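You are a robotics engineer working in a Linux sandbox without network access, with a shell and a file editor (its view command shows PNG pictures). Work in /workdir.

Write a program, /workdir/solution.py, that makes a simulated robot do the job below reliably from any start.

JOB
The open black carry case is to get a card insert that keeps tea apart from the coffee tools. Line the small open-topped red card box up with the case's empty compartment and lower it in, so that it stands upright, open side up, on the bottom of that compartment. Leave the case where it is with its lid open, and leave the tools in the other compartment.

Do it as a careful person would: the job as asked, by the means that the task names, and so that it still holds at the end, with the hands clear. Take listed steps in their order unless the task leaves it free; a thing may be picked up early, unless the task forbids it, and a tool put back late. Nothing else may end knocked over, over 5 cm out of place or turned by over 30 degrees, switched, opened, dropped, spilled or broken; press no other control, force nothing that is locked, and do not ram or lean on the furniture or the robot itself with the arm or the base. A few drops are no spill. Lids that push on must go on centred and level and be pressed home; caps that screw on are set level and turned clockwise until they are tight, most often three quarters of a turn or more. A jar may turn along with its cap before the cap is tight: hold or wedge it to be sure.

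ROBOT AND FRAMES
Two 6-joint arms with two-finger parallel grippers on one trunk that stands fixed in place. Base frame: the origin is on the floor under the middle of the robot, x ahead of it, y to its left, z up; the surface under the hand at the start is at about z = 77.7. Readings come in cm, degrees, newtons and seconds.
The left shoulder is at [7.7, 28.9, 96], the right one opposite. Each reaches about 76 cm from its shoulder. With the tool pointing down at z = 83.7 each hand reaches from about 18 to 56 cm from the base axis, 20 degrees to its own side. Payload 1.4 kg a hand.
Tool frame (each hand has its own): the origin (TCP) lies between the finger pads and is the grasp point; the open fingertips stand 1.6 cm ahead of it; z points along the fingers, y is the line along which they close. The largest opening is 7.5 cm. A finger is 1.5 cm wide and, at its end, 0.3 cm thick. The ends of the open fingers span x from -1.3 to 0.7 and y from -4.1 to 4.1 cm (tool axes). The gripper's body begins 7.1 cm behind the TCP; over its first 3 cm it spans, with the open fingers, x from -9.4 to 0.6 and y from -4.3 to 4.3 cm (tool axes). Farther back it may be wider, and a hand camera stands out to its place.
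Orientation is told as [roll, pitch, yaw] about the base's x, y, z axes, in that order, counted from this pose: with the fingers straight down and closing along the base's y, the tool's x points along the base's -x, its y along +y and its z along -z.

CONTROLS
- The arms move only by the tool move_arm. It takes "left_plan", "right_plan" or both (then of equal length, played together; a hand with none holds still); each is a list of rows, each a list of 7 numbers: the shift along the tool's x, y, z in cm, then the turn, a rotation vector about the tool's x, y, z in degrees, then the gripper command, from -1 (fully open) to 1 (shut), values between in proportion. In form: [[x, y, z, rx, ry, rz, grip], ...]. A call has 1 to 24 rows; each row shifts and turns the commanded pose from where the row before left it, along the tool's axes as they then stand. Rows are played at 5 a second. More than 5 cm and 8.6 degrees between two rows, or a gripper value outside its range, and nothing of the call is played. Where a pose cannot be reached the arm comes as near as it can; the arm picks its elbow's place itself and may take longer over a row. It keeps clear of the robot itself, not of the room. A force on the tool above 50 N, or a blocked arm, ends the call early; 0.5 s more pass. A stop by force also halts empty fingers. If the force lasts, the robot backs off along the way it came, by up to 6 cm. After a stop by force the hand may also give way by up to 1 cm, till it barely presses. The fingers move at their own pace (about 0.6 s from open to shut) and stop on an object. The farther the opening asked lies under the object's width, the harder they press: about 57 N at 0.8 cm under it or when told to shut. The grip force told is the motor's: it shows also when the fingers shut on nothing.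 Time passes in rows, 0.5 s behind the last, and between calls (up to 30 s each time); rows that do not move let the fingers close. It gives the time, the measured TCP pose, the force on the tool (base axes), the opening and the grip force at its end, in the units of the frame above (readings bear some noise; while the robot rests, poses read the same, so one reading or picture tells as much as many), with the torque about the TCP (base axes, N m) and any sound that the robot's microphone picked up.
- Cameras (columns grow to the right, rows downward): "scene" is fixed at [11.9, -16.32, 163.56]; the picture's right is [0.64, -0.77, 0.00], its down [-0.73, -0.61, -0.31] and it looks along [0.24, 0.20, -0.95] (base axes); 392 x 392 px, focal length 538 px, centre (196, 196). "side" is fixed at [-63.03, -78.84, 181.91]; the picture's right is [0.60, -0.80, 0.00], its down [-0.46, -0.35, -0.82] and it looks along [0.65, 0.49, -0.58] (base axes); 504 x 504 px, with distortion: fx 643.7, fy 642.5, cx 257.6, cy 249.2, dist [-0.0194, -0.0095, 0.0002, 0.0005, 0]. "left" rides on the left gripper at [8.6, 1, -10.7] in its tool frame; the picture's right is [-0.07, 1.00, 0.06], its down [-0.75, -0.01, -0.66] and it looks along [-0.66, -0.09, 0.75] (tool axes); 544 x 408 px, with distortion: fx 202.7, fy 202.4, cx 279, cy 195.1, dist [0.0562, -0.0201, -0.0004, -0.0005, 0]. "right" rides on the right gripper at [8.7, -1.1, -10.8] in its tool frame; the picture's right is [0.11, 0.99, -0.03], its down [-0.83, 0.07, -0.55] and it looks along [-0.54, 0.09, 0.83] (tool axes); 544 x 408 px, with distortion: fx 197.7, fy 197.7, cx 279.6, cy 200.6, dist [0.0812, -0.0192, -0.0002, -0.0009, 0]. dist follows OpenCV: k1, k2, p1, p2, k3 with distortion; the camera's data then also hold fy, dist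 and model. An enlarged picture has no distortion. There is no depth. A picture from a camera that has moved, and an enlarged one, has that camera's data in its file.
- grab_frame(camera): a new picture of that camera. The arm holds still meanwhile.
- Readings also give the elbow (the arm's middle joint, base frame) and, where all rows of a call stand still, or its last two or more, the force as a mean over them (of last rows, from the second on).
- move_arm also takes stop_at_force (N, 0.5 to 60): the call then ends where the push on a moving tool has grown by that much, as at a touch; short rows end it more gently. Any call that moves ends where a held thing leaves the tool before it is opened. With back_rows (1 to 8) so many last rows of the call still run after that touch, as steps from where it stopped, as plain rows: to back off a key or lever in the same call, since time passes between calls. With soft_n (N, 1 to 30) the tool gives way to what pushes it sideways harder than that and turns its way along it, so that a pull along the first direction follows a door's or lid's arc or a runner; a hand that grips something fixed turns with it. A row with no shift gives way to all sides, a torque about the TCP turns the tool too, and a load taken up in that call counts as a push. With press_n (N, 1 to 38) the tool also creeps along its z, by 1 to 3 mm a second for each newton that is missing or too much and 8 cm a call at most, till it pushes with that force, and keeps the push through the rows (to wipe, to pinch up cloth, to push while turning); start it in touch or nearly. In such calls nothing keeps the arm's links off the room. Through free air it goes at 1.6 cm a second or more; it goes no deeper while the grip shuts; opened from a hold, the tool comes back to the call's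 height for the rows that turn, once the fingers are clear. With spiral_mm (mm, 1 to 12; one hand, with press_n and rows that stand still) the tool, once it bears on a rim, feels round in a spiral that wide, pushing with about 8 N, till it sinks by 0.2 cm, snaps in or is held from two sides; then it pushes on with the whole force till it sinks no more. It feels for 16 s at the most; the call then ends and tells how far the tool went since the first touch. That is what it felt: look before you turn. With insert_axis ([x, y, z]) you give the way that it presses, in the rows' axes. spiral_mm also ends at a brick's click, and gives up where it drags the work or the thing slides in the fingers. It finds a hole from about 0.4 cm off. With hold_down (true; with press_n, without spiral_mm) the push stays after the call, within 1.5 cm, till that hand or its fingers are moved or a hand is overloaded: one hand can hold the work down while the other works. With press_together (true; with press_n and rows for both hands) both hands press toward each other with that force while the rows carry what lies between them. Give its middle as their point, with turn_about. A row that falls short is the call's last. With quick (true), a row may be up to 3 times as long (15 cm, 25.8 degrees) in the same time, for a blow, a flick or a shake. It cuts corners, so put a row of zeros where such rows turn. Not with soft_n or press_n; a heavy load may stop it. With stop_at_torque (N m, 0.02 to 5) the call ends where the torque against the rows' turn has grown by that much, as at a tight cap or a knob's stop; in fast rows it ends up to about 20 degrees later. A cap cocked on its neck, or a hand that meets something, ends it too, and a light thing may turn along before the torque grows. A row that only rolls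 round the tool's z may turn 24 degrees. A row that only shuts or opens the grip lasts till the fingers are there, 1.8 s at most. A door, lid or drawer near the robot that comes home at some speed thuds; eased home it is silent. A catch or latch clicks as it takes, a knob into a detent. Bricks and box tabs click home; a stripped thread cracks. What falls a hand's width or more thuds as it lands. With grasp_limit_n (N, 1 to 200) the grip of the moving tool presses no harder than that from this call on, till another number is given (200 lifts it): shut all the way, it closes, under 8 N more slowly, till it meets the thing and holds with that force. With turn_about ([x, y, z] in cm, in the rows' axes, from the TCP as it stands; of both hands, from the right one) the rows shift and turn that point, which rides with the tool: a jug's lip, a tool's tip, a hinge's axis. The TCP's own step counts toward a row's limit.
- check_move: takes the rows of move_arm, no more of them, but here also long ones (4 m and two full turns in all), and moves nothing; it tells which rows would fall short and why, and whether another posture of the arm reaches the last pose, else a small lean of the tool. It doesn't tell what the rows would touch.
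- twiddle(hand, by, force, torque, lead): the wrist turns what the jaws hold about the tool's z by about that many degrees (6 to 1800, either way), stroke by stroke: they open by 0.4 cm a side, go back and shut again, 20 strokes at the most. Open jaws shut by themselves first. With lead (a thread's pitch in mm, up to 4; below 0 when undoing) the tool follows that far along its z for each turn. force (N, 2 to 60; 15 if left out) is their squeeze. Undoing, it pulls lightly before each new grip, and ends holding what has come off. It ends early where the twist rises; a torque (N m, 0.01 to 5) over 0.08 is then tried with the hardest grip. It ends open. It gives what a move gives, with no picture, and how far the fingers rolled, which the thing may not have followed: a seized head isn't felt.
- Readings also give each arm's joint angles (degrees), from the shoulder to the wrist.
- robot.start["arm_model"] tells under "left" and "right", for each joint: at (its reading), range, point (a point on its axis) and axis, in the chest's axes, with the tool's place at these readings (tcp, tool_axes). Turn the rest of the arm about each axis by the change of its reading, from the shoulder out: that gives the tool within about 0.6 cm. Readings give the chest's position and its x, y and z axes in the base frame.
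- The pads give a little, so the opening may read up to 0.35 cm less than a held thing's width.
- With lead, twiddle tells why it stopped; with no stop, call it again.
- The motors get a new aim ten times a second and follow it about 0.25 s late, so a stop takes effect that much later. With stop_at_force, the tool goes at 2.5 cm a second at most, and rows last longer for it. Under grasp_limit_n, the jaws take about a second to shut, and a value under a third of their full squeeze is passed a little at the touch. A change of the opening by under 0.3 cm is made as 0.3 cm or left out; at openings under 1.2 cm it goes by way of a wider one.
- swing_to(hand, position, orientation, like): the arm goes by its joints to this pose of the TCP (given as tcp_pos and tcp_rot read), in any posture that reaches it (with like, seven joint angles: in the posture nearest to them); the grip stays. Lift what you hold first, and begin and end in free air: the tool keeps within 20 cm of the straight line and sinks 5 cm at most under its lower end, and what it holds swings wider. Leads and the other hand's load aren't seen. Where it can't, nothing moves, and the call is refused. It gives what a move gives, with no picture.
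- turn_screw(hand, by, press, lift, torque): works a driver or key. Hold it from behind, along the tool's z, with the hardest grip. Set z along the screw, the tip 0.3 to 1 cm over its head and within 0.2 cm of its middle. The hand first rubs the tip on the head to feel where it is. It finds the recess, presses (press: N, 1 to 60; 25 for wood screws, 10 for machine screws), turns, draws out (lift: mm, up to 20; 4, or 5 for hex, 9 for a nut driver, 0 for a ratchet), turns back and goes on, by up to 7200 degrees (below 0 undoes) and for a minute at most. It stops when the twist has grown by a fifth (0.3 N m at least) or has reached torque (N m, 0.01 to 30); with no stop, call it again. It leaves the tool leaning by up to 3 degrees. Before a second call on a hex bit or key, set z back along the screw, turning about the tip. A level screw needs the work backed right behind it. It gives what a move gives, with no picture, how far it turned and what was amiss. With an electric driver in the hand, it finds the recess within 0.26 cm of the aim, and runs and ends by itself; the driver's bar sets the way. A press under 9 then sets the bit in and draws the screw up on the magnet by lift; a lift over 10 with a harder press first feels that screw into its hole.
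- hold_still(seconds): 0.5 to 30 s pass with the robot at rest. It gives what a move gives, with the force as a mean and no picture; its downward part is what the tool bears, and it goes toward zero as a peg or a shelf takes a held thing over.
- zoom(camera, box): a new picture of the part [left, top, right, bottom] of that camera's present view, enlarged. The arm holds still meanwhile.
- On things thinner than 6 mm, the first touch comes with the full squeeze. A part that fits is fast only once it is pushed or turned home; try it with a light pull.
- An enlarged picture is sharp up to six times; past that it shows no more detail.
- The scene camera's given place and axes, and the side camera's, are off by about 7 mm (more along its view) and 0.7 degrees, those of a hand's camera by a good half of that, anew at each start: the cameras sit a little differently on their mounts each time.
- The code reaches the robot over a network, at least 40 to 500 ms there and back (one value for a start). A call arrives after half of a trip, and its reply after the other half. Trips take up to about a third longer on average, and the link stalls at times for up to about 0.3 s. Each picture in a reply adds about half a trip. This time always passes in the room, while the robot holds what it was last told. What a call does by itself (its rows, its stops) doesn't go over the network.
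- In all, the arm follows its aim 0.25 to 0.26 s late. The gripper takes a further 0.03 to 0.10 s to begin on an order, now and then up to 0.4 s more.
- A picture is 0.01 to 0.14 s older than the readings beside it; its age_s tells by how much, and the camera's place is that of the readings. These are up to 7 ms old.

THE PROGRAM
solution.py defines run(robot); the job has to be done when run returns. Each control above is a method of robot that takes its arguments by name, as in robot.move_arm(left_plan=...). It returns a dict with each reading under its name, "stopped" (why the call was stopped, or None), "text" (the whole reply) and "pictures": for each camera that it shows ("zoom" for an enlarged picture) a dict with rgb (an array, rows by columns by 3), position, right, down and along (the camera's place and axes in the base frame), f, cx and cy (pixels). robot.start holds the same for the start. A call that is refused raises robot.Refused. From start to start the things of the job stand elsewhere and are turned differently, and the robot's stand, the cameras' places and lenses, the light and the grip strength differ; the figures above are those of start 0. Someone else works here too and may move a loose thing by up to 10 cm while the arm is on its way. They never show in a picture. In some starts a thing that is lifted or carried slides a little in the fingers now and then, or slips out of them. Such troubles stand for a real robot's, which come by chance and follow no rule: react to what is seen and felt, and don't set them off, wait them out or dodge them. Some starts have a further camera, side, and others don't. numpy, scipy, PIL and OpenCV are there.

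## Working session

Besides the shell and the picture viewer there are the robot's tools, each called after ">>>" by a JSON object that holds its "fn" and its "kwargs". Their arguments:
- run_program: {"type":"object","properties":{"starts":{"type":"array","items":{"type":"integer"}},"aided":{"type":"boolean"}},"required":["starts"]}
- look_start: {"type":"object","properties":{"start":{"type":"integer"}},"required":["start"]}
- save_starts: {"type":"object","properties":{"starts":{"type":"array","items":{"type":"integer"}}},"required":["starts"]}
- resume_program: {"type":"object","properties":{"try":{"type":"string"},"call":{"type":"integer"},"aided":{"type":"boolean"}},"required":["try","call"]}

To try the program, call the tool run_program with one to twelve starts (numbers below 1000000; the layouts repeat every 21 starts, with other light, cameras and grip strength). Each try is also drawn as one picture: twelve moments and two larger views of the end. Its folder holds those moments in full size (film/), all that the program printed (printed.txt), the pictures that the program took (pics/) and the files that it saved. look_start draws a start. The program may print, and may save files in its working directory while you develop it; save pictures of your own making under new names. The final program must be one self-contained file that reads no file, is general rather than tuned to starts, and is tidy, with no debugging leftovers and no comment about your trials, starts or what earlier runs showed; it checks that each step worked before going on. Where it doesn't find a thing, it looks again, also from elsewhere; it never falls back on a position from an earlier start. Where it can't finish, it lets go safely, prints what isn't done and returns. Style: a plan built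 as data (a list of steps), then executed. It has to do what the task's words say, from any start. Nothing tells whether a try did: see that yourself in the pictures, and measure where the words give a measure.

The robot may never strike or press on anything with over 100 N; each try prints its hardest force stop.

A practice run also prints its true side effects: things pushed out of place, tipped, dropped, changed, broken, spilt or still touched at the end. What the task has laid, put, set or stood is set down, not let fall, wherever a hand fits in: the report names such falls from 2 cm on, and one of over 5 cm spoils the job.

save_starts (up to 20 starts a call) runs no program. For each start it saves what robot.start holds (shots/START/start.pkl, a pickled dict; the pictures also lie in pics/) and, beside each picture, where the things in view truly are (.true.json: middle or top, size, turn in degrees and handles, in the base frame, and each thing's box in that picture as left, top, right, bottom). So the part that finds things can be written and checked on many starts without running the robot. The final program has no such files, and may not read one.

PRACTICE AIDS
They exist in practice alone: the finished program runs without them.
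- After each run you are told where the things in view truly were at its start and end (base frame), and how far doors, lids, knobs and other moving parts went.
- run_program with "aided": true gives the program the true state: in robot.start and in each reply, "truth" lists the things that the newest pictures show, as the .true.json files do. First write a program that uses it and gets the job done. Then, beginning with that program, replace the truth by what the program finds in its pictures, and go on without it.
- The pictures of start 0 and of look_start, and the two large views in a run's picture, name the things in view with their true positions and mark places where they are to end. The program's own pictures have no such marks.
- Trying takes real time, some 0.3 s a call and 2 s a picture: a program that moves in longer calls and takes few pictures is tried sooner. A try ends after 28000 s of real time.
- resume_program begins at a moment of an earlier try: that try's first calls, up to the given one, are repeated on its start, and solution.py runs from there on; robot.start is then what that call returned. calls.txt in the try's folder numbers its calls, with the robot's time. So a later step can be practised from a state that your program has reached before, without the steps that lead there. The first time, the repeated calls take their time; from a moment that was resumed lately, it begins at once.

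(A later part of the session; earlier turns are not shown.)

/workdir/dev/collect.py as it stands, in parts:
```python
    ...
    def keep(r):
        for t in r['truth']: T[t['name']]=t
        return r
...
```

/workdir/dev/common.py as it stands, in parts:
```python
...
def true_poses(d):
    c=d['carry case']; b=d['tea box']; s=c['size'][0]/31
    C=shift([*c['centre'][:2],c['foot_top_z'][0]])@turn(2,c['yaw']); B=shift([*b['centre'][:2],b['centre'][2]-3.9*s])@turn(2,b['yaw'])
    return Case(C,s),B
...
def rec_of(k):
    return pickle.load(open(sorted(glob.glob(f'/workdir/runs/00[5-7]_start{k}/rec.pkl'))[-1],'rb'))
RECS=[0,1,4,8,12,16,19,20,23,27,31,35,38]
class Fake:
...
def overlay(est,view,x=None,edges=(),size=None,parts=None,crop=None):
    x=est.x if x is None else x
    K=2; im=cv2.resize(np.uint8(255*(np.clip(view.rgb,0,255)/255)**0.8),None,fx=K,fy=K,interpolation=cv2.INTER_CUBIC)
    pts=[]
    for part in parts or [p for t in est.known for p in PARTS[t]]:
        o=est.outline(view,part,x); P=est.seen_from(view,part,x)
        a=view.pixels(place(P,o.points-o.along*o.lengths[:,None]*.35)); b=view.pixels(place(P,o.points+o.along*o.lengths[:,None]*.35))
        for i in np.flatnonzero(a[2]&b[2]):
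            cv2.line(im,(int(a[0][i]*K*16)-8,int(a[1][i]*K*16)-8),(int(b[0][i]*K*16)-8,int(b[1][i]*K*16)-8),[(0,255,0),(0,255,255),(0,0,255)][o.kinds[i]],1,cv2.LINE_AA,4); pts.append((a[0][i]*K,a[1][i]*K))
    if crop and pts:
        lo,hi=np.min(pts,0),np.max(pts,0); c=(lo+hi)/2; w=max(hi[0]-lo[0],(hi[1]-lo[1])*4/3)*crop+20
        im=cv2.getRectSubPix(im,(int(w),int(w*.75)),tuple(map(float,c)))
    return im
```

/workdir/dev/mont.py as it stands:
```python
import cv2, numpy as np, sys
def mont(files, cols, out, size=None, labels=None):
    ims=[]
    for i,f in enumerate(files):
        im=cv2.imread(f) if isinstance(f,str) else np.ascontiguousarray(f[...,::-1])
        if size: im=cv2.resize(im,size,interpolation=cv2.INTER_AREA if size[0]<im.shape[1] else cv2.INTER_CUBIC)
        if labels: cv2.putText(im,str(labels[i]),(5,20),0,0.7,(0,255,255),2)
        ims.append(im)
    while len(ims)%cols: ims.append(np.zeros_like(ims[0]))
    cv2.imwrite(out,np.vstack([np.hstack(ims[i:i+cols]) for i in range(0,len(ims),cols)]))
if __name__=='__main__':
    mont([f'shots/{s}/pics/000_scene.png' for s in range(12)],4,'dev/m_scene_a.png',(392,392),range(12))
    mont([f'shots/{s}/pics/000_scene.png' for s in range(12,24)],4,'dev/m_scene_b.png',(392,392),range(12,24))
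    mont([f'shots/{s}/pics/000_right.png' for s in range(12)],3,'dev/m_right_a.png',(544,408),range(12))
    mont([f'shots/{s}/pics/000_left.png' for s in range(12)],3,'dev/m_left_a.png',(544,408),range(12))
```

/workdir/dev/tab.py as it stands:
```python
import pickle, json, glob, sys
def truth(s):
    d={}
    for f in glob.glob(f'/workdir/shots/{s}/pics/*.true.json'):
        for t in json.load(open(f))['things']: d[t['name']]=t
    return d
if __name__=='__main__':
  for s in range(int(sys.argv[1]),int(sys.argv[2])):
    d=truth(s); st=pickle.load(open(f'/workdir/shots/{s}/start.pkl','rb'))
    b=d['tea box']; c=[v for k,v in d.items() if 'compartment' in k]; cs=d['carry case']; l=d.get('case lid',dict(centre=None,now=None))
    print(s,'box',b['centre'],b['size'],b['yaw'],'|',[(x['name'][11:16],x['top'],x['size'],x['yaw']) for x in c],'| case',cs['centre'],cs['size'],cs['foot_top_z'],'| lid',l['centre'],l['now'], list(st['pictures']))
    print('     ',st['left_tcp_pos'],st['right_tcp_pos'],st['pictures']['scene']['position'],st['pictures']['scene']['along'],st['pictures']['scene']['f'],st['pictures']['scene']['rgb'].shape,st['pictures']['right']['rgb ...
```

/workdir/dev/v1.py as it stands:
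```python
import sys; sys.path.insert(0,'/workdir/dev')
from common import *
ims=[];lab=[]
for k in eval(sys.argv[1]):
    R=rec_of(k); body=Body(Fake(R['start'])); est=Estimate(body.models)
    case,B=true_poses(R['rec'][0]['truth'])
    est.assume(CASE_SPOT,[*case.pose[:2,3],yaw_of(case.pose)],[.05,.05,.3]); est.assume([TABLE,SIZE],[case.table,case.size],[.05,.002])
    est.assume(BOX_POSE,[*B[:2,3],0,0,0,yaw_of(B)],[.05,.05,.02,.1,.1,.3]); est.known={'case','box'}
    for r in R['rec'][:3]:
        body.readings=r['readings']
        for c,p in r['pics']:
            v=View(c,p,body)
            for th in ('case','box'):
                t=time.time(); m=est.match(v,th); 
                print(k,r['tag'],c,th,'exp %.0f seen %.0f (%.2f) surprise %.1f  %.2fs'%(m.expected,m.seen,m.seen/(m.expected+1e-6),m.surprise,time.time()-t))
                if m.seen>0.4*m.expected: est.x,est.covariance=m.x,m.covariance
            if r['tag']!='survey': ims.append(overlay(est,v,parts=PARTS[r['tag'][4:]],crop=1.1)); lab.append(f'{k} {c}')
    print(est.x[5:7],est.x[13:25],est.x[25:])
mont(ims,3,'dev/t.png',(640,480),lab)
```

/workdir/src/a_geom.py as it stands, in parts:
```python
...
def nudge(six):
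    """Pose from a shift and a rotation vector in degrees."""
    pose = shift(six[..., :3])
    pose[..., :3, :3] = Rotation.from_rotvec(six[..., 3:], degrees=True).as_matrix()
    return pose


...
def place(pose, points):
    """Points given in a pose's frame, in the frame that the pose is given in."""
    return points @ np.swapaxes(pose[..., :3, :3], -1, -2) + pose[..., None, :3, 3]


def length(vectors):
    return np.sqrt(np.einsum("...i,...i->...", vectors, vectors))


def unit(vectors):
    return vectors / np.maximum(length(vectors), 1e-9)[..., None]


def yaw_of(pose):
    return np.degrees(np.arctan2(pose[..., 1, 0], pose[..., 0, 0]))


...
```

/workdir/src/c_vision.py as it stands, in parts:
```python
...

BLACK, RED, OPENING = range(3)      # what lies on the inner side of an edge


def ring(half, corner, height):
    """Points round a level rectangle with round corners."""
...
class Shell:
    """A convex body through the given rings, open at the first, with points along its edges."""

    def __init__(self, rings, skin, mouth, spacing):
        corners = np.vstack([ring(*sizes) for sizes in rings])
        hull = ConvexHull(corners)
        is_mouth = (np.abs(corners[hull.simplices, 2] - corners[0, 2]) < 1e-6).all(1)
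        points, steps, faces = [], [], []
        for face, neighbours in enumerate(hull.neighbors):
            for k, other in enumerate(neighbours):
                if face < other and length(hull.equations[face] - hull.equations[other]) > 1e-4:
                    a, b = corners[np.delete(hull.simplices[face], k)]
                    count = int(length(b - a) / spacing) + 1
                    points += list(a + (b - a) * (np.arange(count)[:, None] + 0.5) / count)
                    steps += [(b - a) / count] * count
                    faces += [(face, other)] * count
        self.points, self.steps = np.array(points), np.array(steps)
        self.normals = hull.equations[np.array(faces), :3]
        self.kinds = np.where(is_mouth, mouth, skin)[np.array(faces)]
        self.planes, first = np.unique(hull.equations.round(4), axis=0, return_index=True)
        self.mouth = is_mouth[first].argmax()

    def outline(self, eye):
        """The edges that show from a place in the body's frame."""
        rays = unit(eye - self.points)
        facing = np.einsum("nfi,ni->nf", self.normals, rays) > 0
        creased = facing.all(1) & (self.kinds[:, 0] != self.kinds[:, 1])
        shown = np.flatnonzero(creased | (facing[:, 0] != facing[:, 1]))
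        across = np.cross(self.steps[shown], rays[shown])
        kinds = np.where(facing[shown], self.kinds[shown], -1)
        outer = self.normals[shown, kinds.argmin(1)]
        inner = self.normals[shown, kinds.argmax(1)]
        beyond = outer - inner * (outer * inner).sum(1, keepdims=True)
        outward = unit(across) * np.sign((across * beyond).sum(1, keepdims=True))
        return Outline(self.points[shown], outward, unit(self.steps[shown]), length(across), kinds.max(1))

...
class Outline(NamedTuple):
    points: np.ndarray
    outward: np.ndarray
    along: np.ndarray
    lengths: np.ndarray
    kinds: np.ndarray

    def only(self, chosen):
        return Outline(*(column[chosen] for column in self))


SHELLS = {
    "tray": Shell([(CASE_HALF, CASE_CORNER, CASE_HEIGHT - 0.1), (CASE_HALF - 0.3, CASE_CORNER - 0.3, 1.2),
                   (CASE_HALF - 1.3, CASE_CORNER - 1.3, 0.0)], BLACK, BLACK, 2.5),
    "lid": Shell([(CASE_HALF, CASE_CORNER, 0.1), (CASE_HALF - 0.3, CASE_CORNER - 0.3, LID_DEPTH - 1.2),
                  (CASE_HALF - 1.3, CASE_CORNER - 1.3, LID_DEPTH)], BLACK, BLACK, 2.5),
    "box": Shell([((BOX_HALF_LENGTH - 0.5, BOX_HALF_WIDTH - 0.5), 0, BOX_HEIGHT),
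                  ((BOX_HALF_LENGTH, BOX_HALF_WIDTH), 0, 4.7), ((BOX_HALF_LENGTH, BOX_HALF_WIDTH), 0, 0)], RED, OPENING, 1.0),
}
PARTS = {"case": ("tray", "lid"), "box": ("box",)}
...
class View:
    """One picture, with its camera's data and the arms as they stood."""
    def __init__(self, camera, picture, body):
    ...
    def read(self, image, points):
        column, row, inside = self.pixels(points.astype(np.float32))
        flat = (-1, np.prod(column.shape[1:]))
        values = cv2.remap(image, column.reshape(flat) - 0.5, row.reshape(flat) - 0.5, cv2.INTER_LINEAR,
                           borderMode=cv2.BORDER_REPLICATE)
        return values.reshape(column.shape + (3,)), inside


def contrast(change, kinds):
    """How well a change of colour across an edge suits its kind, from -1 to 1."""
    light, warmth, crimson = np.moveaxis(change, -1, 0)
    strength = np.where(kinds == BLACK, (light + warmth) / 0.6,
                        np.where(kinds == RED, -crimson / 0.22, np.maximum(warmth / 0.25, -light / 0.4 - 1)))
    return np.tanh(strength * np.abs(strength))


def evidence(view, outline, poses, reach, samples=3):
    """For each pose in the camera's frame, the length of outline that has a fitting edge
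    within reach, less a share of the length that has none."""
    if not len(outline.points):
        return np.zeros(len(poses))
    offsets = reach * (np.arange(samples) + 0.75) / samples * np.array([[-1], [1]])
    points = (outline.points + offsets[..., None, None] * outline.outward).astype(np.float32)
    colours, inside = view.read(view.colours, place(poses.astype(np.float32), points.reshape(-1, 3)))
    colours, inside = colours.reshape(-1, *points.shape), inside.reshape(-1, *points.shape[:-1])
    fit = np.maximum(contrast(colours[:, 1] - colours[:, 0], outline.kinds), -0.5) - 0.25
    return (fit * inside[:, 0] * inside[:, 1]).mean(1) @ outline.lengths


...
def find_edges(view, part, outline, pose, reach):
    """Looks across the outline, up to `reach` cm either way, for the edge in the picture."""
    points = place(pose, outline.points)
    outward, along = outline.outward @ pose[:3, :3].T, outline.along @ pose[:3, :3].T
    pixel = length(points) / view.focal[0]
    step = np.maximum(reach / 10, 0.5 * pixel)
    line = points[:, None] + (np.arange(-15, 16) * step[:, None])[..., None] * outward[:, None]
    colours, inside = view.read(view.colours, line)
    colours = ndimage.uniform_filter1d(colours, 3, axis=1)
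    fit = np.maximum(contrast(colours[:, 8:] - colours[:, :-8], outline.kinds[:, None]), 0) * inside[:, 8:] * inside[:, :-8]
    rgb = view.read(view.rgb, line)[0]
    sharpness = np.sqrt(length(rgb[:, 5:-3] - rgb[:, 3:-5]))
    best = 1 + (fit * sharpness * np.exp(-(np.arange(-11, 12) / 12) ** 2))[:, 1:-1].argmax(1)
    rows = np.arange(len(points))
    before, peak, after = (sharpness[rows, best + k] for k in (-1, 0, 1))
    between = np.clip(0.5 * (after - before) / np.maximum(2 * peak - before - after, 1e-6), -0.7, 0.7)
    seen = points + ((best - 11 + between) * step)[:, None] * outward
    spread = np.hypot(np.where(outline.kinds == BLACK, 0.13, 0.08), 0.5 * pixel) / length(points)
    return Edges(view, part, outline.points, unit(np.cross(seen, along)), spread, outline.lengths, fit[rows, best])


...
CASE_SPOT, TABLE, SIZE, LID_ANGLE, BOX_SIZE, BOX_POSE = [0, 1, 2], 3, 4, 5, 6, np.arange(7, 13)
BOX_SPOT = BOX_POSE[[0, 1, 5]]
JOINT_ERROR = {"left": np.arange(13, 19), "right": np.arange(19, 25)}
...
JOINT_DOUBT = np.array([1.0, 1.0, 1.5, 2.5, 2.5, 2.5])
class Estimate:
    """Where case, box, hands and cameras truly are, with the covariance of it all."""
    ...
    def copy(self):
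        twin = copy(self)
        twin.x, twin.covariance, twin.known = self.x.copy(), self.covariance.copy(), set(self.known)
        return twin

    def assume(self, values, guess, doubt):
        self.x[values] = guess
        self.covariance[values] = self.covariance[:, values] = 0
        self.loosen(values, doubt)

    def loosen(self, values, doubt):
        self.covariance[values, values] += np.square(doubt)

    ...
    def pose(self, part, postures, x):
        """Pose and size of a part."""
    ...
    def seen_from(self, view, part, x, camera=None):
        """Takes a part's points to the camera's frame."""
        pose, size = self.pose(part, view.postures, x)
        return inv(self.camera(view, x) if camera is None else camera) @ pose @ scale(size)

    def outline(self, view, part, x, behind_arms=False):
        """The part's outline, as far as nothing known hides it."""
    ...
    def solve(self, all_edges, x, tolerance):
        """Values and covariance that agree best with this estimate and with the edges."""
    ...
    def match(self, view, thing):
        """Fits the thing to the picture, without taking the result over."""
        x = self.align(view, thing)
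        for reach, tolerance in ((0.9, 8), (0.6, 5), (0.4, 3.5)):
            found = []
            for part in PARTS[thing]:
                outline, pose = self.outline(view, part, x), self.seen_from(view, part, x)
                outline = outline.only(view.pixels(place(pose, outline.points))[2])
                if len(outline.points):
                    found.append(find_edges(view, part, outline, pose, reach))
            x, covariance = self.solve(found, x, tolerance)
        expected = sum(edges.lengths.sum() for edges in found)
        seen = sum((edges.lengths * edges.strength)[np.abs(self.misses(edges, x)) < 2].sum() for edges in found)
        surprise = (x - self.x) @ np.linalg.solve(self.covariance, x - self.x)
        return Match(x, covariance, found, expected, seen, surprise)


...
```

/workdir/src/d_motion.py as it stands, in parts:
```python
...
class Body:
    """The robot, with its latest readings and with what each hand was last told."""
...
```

View /workdir/dev/t.png

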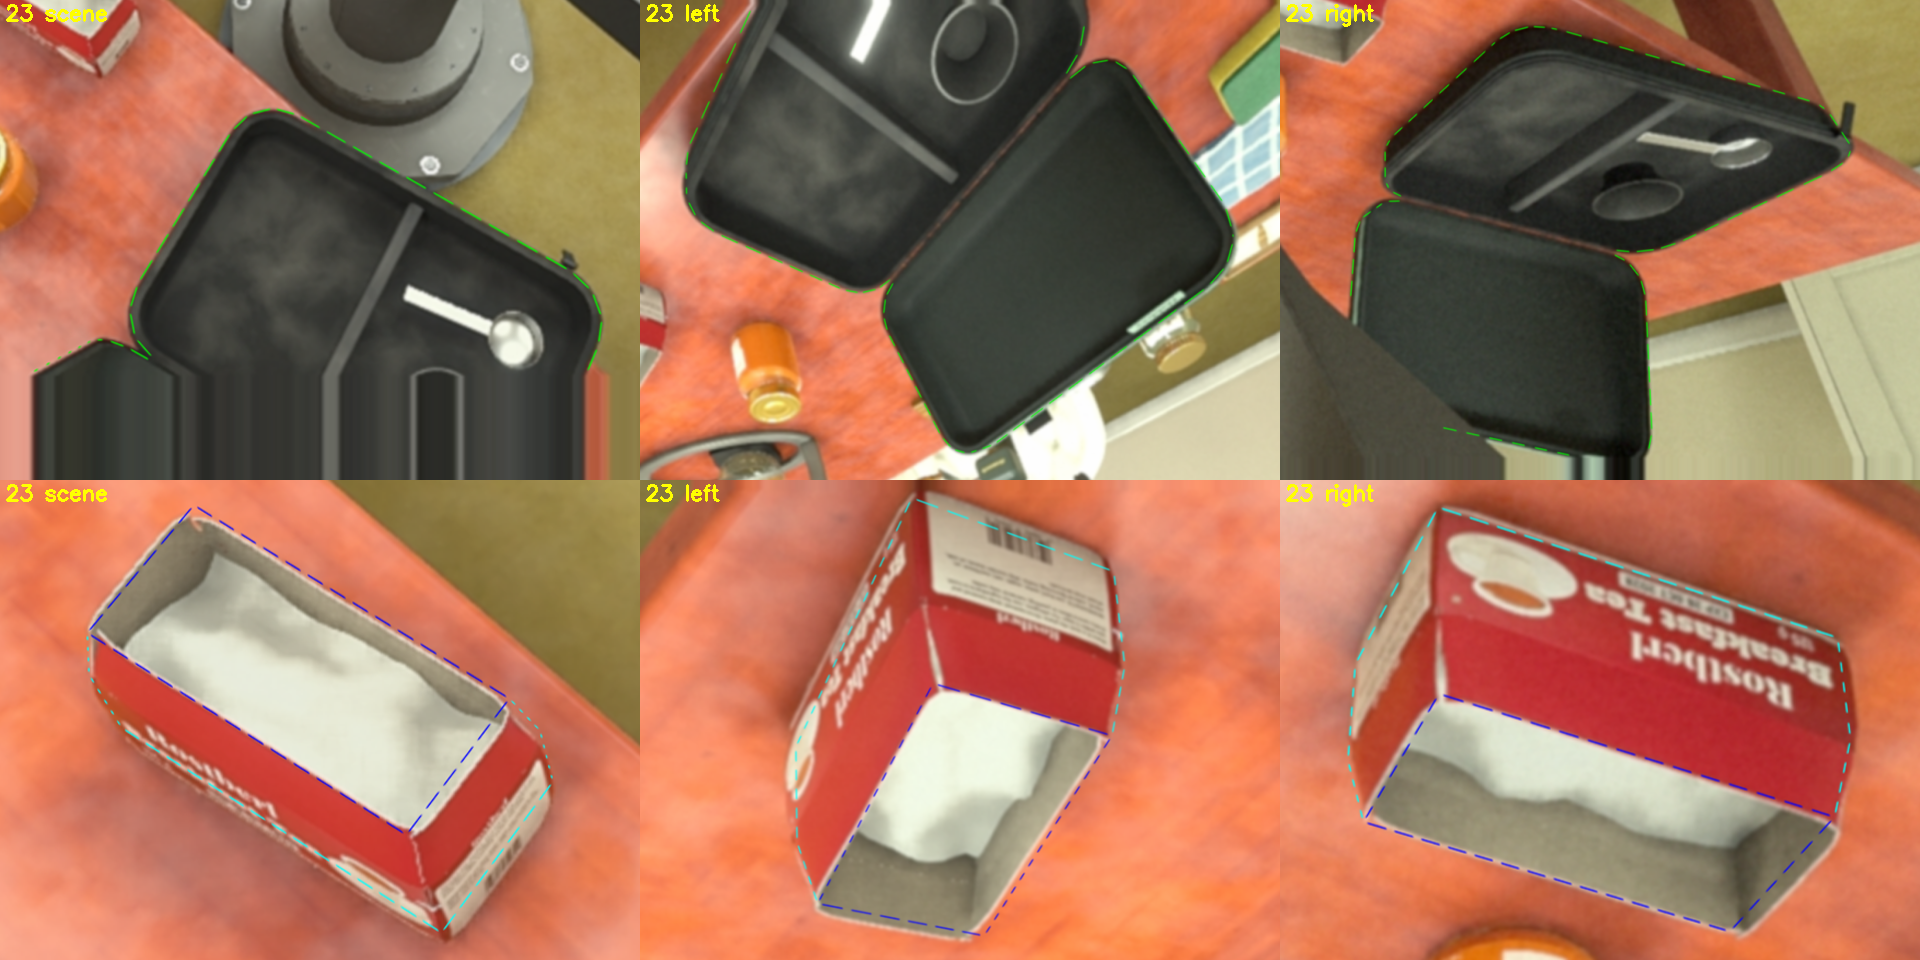

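```bash
cd /workdir
cat > dev/calib.py <<'EOF'
import sys; sys.path.insert(0,'/workdir/dev')
from common import *
def gather(tags):
    out=[]
    for k in RECS:
        R=rec_of(k); body=Body(Fake(R['start'])); est=Estimate(body.models)
        case,B=true_poses(R['rec'][0]['truth'])
        est.assume(CASE_SPOT,[*case.pose[:2,3],yaw_of(case.pose)],[.05,.05,.3]); est.assume([TABLE,SIZE,BOX_SIZE],[case.table,case.size,1],[.05,.002,.002])
        est.known={'case','box'}
        for r in R['rec']:
            if r['tag'] not in tags: continue
            B=true_poses(r['truth'])[1]; est.assume(BOX_POSE,[*B[:2,3],0,0,0,yaw_of(B)],[.05,.05,.02,.1,.1,.3])
            body.readings=r['readings']
            if r['tag'] in('hover','at'): est.loosen(JOINT_ERROR[r['extra']['hand']],JOINT_DOUBT*(1 if r['tag']=='hover' else .5))
            for c,p in r['pics']:
                v=View(c,p,body)
                for th in ('case','box'):
                    m=est.match(v,th)
                    if m.seen>0.4*m.expected and m.seen>15:
                        est.x,est.covariance=m.x,m.covariance
                        if r['tag']!='survey': out.append((k,th,[(e,est.seen_from(v,e.part,m.x)) for e in m.edges],m.seen/m.expected))
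                v.rgb=v.colours=None
    return out
def calib(data,deform,n,prior):
    p=np.zeros(n); sixes=[np.zeros(6) for _ in data]
    for it in range(8):
        H=np.diag(1/np.array(prior)**2); g=H@p; keep=[]
        for (k,th,es,_),six in zip(data,sixes):
            def res(p,six): return np.concatenate([(unit(place(es[0][1]@nudge(six)@inv(es[0][1])@P,deform(e.part,e.points,p)))*e.planes).sum(-1)/e.spread for e,P in es])
            r=res(p,six); w=np.concatenate([e.lengths*e.strength for e,P in es])/(1+(r/4)**2)**2*.15
            A=np.array([(res(p+1e-4*d,six)-r)/1e-4 for d in np.eye(n)]); Bm=np.array([(res(p,six+1e-4*d)-r)/1e-4 for d in np.eye(6)])
            D=np.diag([4,4,4,1,1,1.]); Hb=inv(Bm*w@Bm.T+D); gb=Bm*w@r+D@six; C=A*w@Bm.T
            H+=A*w@A.T-C@Hb@C.T; g+=A*w@r-C@Hb@gb; keep.append((Hb,gb,C))
        dp=-np.linalg.solve(H,g); p+=dp
        for six,(Hb,gb,C) in zip(sixes,keep): six-=Hb@(gb+C.T@dp)
    return p,np.sqrt(np.diag(inv(H)))
rings=dict(box=np.array([[6.7,2.65,0,7.8],[7,3.3,0,4.7],[7,3.3,0,0]]),
 tray=np.array([[15.5,10.5,3.8,5.],[15.2,10.2,3.5,1.2],[14.2,9.2,2.5,0]]),lid=np.array([[15.5,10.5,3.8,.1],[15.2,10.2,3.5,2.4],[14.2,9.2,2.5,3.6]]))
def deform(part,P,p):
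    r=rings[part]; d=p[{'box':0,'tray':0,'lid':12}[part]:][:12].reshape(3,4); o=np.argsort(r[:,3])
    base=np.stack([np.interp(P[:,2],r[o,3],r[o,j]) for j in range(4)],1); dd=np.stack([np.interp(P[:,2],r[o,3],d[o,j]) for j in range(4)],1)
    Q=P.copy(); Q[:,2]+=dd[:,3]
    core=base[:,:2]-base[:,2:3]; c=np.clip(P[:,:2],-core,core); rad=(P[:,:2]-c)/np.maximum(base[:,2:3],1e-6) if part!='box' else 0*c
    Q[:,:2]+=c/core*(dd[:,:2]-dd[:,2:3])+rad*dd[:,2:3]
    if part=='box':
        t=np.interp(P[:,2],r[o,3],[0,0,1]); Q[:,:2]+=t[:,None]*p[12:14]; Q[:,2]+=(t>.99)*(np.abs(P[:,0])>r[0,0]-.01)*p[14]
    if part=='lid': Q[:,1]+=p[24]
    return Q
for it in range(3):
    for part in rings: SHELLS[part]=Shell([(r[:2],r[2] if part!='box' else 0,r[3]) for r in rings[part]],*((RED,OPENING,1.) if part=='box' else (BLACK,BLACK,2.5)))
    data=gather(('survey','zoomcase','zoombox','hover','at'))
    for th in('box','case'): print(th,len([d for d in data if d[1]==th]),np.mean([d[3] for d in data if d[1]==th]))
    p,s=calib([d for d in data if d[1]=='box'],deform,15,[.5,.5,1e-4,.5,.3,.3,1e-4,.3,.1,.1,1e-4,.01,.3,.3,.3]); rings['box']+=p[:12].reshape(3,4); print(rings['box'],p[12:],s)
    p,s=calib([d for d in data if d[1]=='case'],deform,25,[.3]*11+[.01]+[.3]*13); rings['tray']+=p[:12].reshape(3,4); rings['lid']+=p[12:24].reshape(3,4); print(rings['tray'],rings['lid'],p[24])
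EOF
time python dev/calib.py
```

```text
box 108 0.63088367039049
case 84 0.8749790311290445
[[6.53 2.61 0.   7.8 ]
 [6.77 3.22 0.   4.06]
 [6.8  3.07 0.   0.  ]] [-0.05  0.07  0.08] [0.01 0.01 0.   0.04 0.03 0.03 0.   0.16 0.02 0.02 0.   0.01 0.02 0.02 0.03]
[[15.63 10.63  3.38  4.92]
 [15.14 10.14  3.05  1.18]
 [14.18  9.42  2.54 -0.  ]] [[15.54 10.6   3.35  0.04]
 [15.1  10.26  3.16  2.41]
 [14.26  8.98  2.38  3.46]] 0.0166111793569883
box 112 0.6864918966119113
case 88 0.9233139367656139
[[6.48 2.6  0.   7.85]
 [6.74 3.22 0.   3.54]
 [6.73 2.88 0.   0.  ]] [-0.07  0.08  0.06] [0.01 0.01 0.   0.04 0.03 0.02 0.   0.17 0.03 0.02 0.   0.01 0.02 0.02 0.03]
[[15.72 10.69  3.39  4.92]
 [15.09 10.08  2.89  1.08]
 [14.2   9.41  2.43 -0.  ]] [[15.62 10.65  3.29  0.07]
 [15.12 10.2   2.95  2.37]
 [14.22  8.81  2.38  3.35]] -0.02272227448619535
box 112 0.6953026649518443
case 89 0.9337075038450826
[[6.46 2.6  0.   7.94]
 [6.76 3.21 0.   3.31]
 [6.68 2.75 0.   0.  ]] [-0.07  0.08  0.05] [0.01 0.01 0.   0.04 0.03 0.02 0.   0.16 0.03 0.03 0.   0.01 0.02 0.02 0.03]
[[15.76 10.71  3.41  4.93]
 [15.09 10.05  2.84  1.04]
 [14.2   9.4   2.36 -0.  ]] [[15.66 10.65  3.31  0.07]
 [15.15 10.13  2.83  2.28]
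 [14.21  8.88  2.41  3.35]] -0.051967341539100244
real	0m42.053s
user	0m41.926s
sys	0m1.028s
```

```bash
cd /workdir && cat > dev/v2.py <<'EOF'
import sys; sys.path.insert(0,'/workdir/dev')
from common import *
ims=[];lab=[]
for k in (1,4,12,16,19,27):
    R=rec_of(k); body=Body(Fake(R['start']))
    r=[r for r in R['rec'] if r['tag']=='hover'][0]; c,p=r['pics'][0]; v=View(c,p,body)
    cut=np.s_[:260,60:484]
    ims+=[p['rgb'][cut],np.uint8(np.clip(v.colours[...,[2,2,2]]*200+30,0,255))[cut]]; lab+=[k,'crimson']
mont(ims,4,'dev/t.png',(490,300),lab)
EOF
python dev/v2.py
```

```text
(no output)
```

View /workdir/dev/t.png

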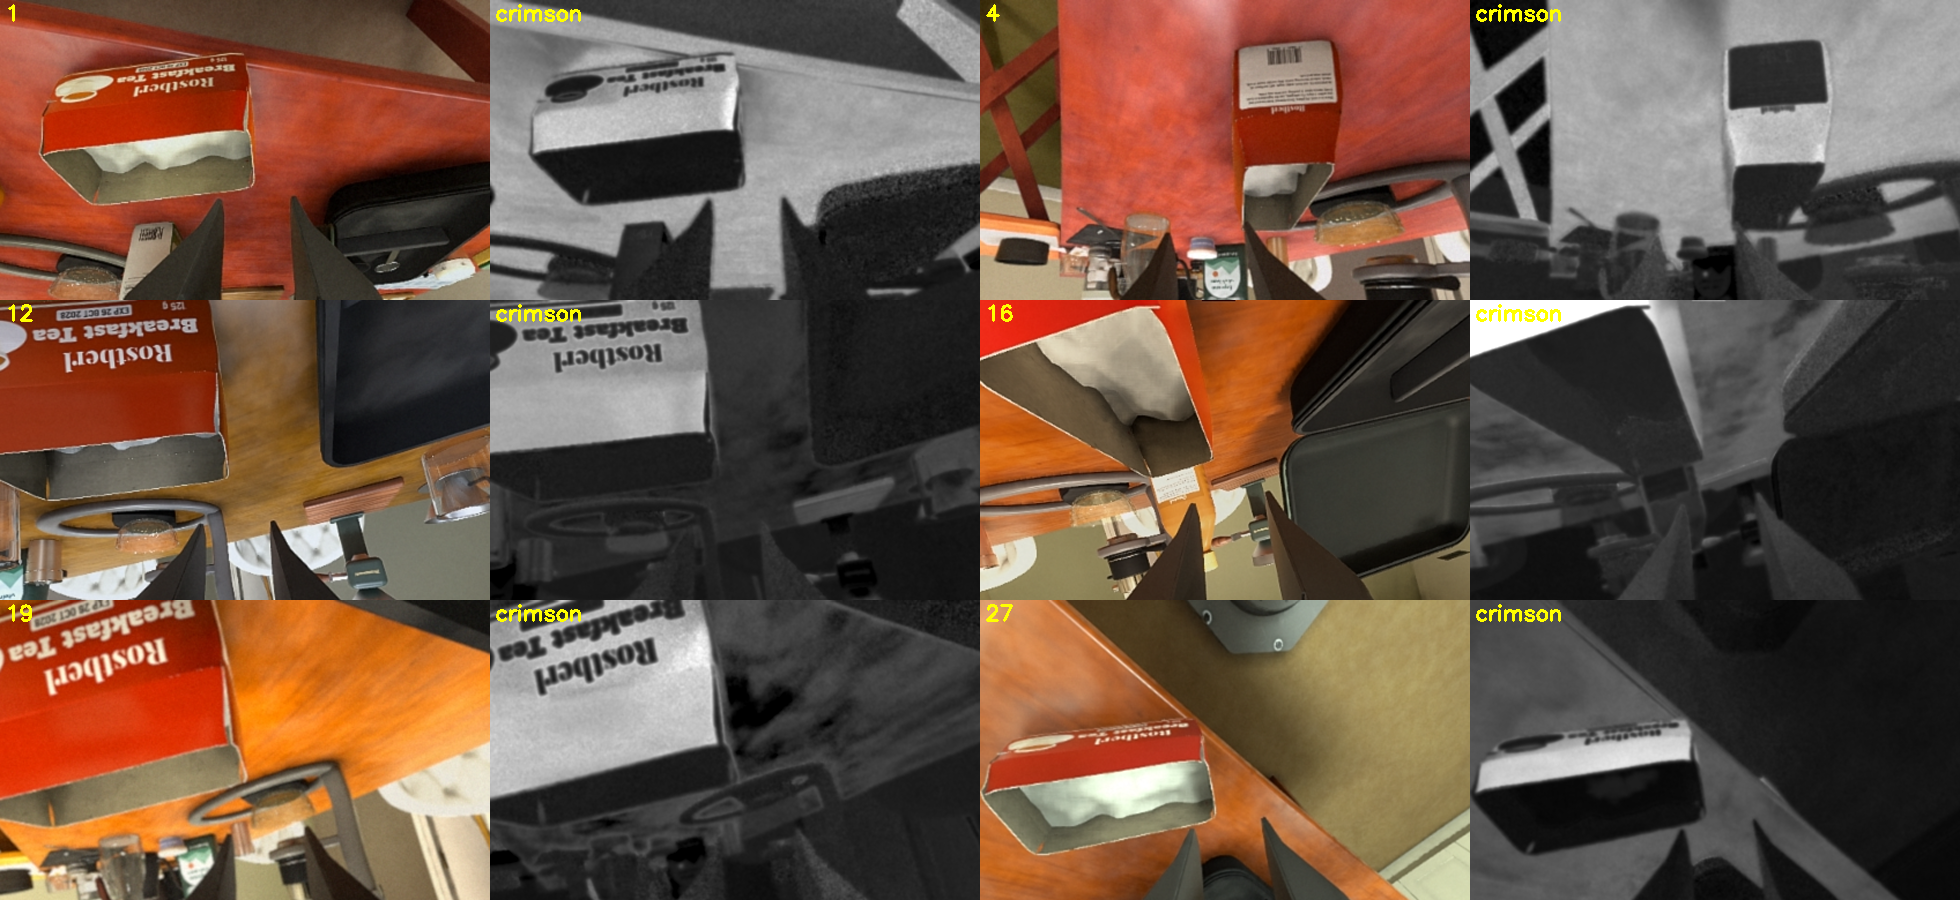

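```bash
cd /workdir && python - <<'EOF'
p='src/c_vision.py'; s=open(p).read()
s=s.replace("BLACK, RED, OPENING = range(3)      # what lies on the inner side of an edge","BLACK, RED, PRINTED, OPENING = range(4)      # what lies on the inner side of an edge")
s=s.replace('''    def __init__(self, rings, skin, mouth, spacing):''','''    def __init__(self, rings, kinds, spacing):''')
s=s.replace('''    """A convex body through the given rings, open at the first, with points along its edges."""''','''    """A convex body through the given rings, open at the first, with points along its edges.
    `kinds` are those of the edges at its mouth, its sides and its foot."""''')
s=s.replace('''        self.kinds = np.where(is_mouth, mouth, skin)[np.array(faces)]
''','''        self.at_mouth = is_mouth[np.array(faces)]
        self.kinds = np.select([self.at_mouth.any(1), np.isclose(self.points[:, 2], corners[-1, 2])], kinds[::2], kinds[1])
''')
s=s.replace('''        creased = facing.all(1) & (self.kinds[:, 0] != self.kinds[:, 1])
        shown = np.flatnonzero(creased | (facing[:, 0] != facing[:, 1]))
        across = np.cross(self.steps[shown], rays[shown])
        kinds = np.where(facing[shown], self.kinds[shown], -1)
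        outer = self.normals[shown, kinds.argmin(1)]
        inner = self.normals[shown, kinds.argmax(1)]
''','''        shown = np.flatnonzero((facing[:, 0] != facing[:, 1]) | facing.all(1) & (self.kinds == OPENING))
        across = np.cross(self.steps[shown], rays[shown])
        side = (facing * (1 + self.at_mouth))[shown].argmax(1)
        inner, outer = self.normals[shown, side], self.normals[shown, 1 - side]
''')
s=s.replace("length(across), kinds.max(1))","length(across), self.kinds[shown])")
a=s.index('SHELLS = {'); b=s.index('PARTS = ')
s=s[:a]+'''SHELLS = {
    "tray": Shell([((15.55, 10.55), 3.35, 4.9), ((15.0, 10.0), 2.9, 1.1), ((14.1, 9.3), 2.4, 0.0)], [BLACK] * 3, 2.5),
    "lid": Shell([((15.5, 10.5), 3.3, 0.05), ((15.0, 10.05), 2.9, 2.3), ((14.1, 8.9), 2.4, 3.35)], [BLACK] * 3, 2.5),
    "box": Shell([((6.2, 2.48), 0, BOX_HEIGHT), ((BOX_HALF_LENGTH, BOX_HALF_WIDTH), 0, 4.7),
                  ((BOX_HALF_LENGTH, BOX_HALF_WIDTH), 0, 0)], [OPENING, RED, PRINTED], 1.0),
}
'''+s[b:]
a=s.index('def contrast'); b=s.index('def evidence')
s=s[:a]+'''def contrast(inner, outer, kinds):
    """How well the colours on both sides of an edge suit its kind, from -1 to 1."""
    light, warmth, crimson = np.moveaxis(outer - inner, -1, 0)
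    on_black = np.maximum(-light / 0.35 - 1.3 - np.maximum(4 * outer[..., 1] - 1.2, 0), 0)
    on_wood = np.clip(outer[..., 1] / 0.2 - 1.5, 0, 1) * np.maximum(-crimson, -warmth) / 0.22
    strength = np.choose(kinds, [(light + warmth) / 0.6, on_black + on_wood, on_black, on_black + warmth / 0.25])
    return np.tanh(strength * np.abs(strength))


'''+s[b:]
s=s.replace("np.maximum(contrast(colours[:, 1] - colours[:, 0], outline.kinds), -0.5) - 0.25","np.maximum(contrast(colours[:, 0], colours[:, 1], outline.kinds), -0.5) - 0.25 * SURENESS[outline.kinds]")
s=s.replace("contrast(colours[:, 8:] - colours[:, :-8], outline.kinds[:, None])","contrast(colours[:, :-8], colours[:, 8:], outline.kinds[:, None])")
s=s.replace('''of an edge

''','''of an edge
SURENESS = np.array([1.0, 0.5, 0.1, 1.0])     # that such an edge stands out

''',1)
s=s.replace("    lengths: np.ndarray\n    strength: np.ndarray","    lengths: np.ndarray\n    sureness: np.ndarray\n    strength: np.ndarray")
s=s.replace("spread, outline.lengths, fit[rows, best])","spread, outline.lengths,\n                 SURENESS[outline.kinds], fit[rows, best])")
s=s.replace('''        expected = sum(edges.lengths.sum() for edges in found)
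        seen = sum((edges.lengths * edges.strength)[''','''        expected = sum(edges.lengths @ edges.sureness for edges in found)
        seen = sum((edges.lengths * edges.sureness * edges.strength)[''')
open(p,'w').write(s)
p='dev/calib.py'; s=open(p).read()
s=s.replace("*((RED,OPENING,1.) if part=='box' else (BLACK,BLACK,2.5))","*(([OPENING,RED,PRINTED],1.) if part=='box' else ([BLACK]*3,2.5))").replace("[6.7,2.65,0,7.8]","[6.2,2.48,0,7.8]")
s=s.replace("""            B=true_poses(r['truth'])[1]; est.assume(BOX_POSE,[*B[:2,3],0,0,0,yaw_of(B)],[.05,.05,.02,.1,.1,.3])""","""            B=true_poses(r['truth'])[1]; held=r['tag'] in('over','half','seated')
            est.assume(BOX_POSE,[*B[:2,3],B[2,3]-case.table,0,0,yaw_of(B)],[.3,.3,.1,3,3,1] if held else [.05,.05,.03,.1,.1,.3])""")
s=s.replace("if r['tag'] in('hover','at'): est.loosen(JOINT_ERROR[r['extra']['hand']],JOINT_DOUBT*(1 if r['tag']=='hover' else .5))","if r['extra']: est.loosen(JOINT_ERROR[r['extra']['hand']],JOINT_DOUBT*(1 if r['tag'] in('hover','over') else .5))")
s=s.replace("'hover','at'))\n    for th","'hover','at','over','half','seated','left'))\n    for th").replace("[.5,.5,1e-4,.5,.3,.3,1e-4,.3,.1,.1,1e-4,.01,.3,.3,.3]","[.002,.5,1e-4,.002,.3,.3,1e-4,.3,.3,.3,1e-4,.3,.3,.3,.3]").replace("[.3]*11+[.01]","[.002]+[.3]*10+[.01]")
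open(p,'w').write(s)
EOF
python dev/calib.py
```

```text
box 178 0.6950799382771344
case 202 0.8856292592924748
[[ 6.2   2.57 -0.    7.8 ]
 [ 6.73  3.14  0.    4.5 ]
 [ 6.78  3.21  0.   -0.08]] [-0.02  0.07  0.15] [0.   0.01 0.   0.   0.02 0.02 0.   0.08 0.02 0.02 0.   0.04 0.02 0.02 0.03]
[[15.5  10.58  3.25  4.99]
 [15.1  10.12  2.97  1.21]
 [14.12  9.29  2.38 -0.  ]] [[15.48 10.57  3.3   0.03]
 [15.09 10.25  3.09  2.35]
 [14.24  8.94  2.35  3.41]] 0.0302359440934718
box 193 0.766622813734006
case 205 0.9352525710805792
[[ 6.21  2.59 -0.    7.8 ]
 [ 6.67  3.14  0.    4.17]
 [ 6.74  3.13  0.   -0.12]] [-0.03  0.06  0.13] [0.   0.01 0.   0.   0.02 0.02 0.   0.12 0.02 0.02 0.   0.03 0.02 0.02 0.02]
[[15.5  10.61  3.23  5.05]
 [15.02 10.05  2.82  1.2 ]
 [14.02  9.28  2.24  0.  ]] [[15.52 10.6   3.37  0.02]
 [15.01 10.18  3.01  2.36]
 [14.17  8.69  2.46  3.34]] 0.03519780575720977
box 194 0.7780727359482729
case 203 0.9374853829591894
[[ 6.21  2.6  -0.    7.8 ]
 [ 6.65  3.16  0.    3.9 ]
 [ 6.71  3.07  0.   -0.13]] [-0.04  0.06  0.13] [0.   0.01 0.   0.   0.02 0.02 0.   0.13 0.02 0.02 0.   0.04 0.02 0.02 0.02]
[[15.5  10.6   3.26  5.11]
 [14.98 10.    2.78  1.21]
 [13.9   9.22  2.09  0.  ]] [[15.53 10.58  3.35  0.01]
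 [14.97 10.09  2.9   2.29]
 [14.12  8.85  2.72  3.3 ]] -0.007512581049037858
```

```bash
cd /workdir && python - <<'EOF'
p='src/c_vision.py'; s=open(p).read()
a=s.index('SHELLS = {'); b=s.index('PARTS = ')
s=s[:a]+'''SHELLS = {
    "tray": Shell([((15.5, 10.6), 3.25, 5.0), ((15.05, 10.05), 2.85, 1.2), ((14.05, 9.3), 2.3, 0.0)], [BLACK] * 3, 2.5),
    "lid": Shell([((15.5, 10.6), 3.3, 0.0), ((15.05, 10.15), 3.0, 2.35), ((14.15, 8.9), 2.4, 3.35)], [BLACK] * 3, 2.5),
    "box": Shell([((6.2, 2.59), 0, 7.8), ((6.7, 3.15), 0, 4.4), ((6.7, 3.15), 0, 0.0)], [OPENING, RED, PRINTED], 1.0),
}
'''+s[b:]
open(p,'w').write(s)
EOF
sed -i 's/\[(0,255,0),(0,255,255),(0,0,255)\]/[(0,255,0),(0,255,255),(0,255,255),(0,0,255)]/' dev/common.py
cat > dev/v1.py <<'EOF'
import sys; sys.path.insert(0,'/workdir/dev')
from common import *
ims=[];lab=[];rows=[]
for k in eval(sys.argv[1]):
    R=rec_of(k); body=Body(Fake(R['start'])); est=Estimate(body.models)
    case,B=true_poses(R['rec'][0]['truth'])
    est.assume(CASE_SPOT,[*case.pose[:2,3],yaw_of(case.pose)],[.05,.05,.3]); est.assume([TABLE,SIZE,BOX_SIZE],[case.table,case.size,1],[.05,.02,.05])
    est.assume(BOX_POSE,[*B[:2,3],0,0,0,yaw_of(B)],[.2,.2,.5,.1,.1,1]); est.known={'case','box'}; q=[]; x0=est.x.copy()
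    for r in R['rec'][:3]:
        body.readings=r['readings']
        for c,p in r['pics']:
            v=View(c,p,body)
            for th in ('case','box'):
                m=est.match(v,th); q.append(m.seen/(m.expected+1e-6))
                if m.seen>0.4*m.expected: est.x,est.covariance=m.x,m.covariance
            if r['tag']=='zoombox': ims.append(overlay(est,v,parts=PARTS[r['tag'][4:]],crop=1.1)); lab.append(f'{k} {c}')
    rows.append([est.x[SIZE]/case.size,est.x[LID_ANGLE],est.x[BOX_SIZE]*est.x[SIZE]/case.size,(est.x[9]+7.8*est.x[BOX_SIZE]*est.x[SIZE])/case.size,*(est.x-x0)[BOX_SPOT]])
    print(k,np.round(rows[-1],3).tolist(),np.array(q)[[0,2,4,6,8,10]],np.array(q)[[1,3,5,13,15,17]])
print(np.mean(rows,0).round(3).tolist(),np.std(rows,0).round(3).tolist())
mont(ims[:18],6,'dev/t.png',(330,248),lab)
EOF
python dev/v1.py "RECS"
```

```text
0 [0.997, 105.39, 1.007, 8.1, -0.137, 0.063, -0.115] [0.96 0.95 0.94 0.96 0.97 0.95] [0.61 0.83 0.74 0.63 0.85 0.75]
1 [1.005, 105.877, 1.026, 8.296, 0.031, -0.001, 0.965] [0.92 0.79 0.86 0.93 0.88 0.85] [0.84 0.84 0.85 0.88 0.84 0.88]
4 [1.004, 105.043, 1.005, 7.977, 0.043, 0.169, 0.397] [1.   0.86 0.85 1.   0.86 0.88] [0.84 0.78 0.84 0.76 0.84 0.78]
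8 [0.998, 101.777, 1.01, 8.219, -0.045, 0.195, 0.119] [0.92 0.79 0.88 0.95 0.89 0.93] [0.85 0.61 0.77 0.77 0.79 0.87]
12 [1.013, 105.024, 1.028, 8.173, 0.077, -0.078, 0.048] [0.89 0.93 0.84 0.91 0.89 0.87] [0.64 0.82 0.78 0.67 0.83 0.78]
16 [1.01, 103.715, 1.03, 8.445, 0.048, 0.111, 0.038] [0.96 0.94 0.88 1.   0.95 0.96] [0.74 0.8  0.71 0.67 0.77 0.8 ]
19 [1.001, 105.64, 1.014, 8.239, -0.001, 0.076, 0.125] [0.92 0.92 0.91 0.95 0.97 0.86] [0.88 0.78 0.85 0.79 0.87 0.88]
20 [0.996, 101.973, 1.012, 8.453, -0.004, 0.03, 0.205] [0.93 0.95 0.91 0.88 0.97 0.92] [0.74 0.23 0.78 0.76 0.33 0.7 ]
23 [1.002, 104.325, 1.007, 7.974, -0.076, 0.102, 0.197] [0.85 0.99 0.98 0.85 1.   1.  ] [0.89 0.85 0.84 0.82 0.8  0.81]
27 [1.002, 105.412, 1.019, 8.275, 0.153, 0.207, -0.267] [0.97 0.96 0.89 0.98 0.98 0.94] [0.78 0.82 0.88 0.91 0.85 0.84]
31 [1.001, 101.686, 1.015, 8.073, -0.181, 0.029, -0.631] [0.96 0.92 0.94 0.98 0.93 0.95] [0.56 0.84 0.81 0.59 0.87 0.79]
35 [1.01, 105.886, 1.015, 8.097, 0.016, -0.143, 0.534] [0.94 0.93 0.92 0.96 0.94 0.97] [0.49 0.78 0.74 0.6  0.8  0.74]
38 [1.012, 104.445, 1.017, 8.144, -0.011, 0.109, -0.006] [0.89 0.96 0.87 0.93 0.99 0.92] [0.47 0.83 0.87 0.65 0.78 0.8 ]
[1.004, 104.323, 1.016, 8.19, -0.007, 0.067, 0.124] [0.006, 1.5, 0.008, 0.147, 0.085, 0.098, 0.369]
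```

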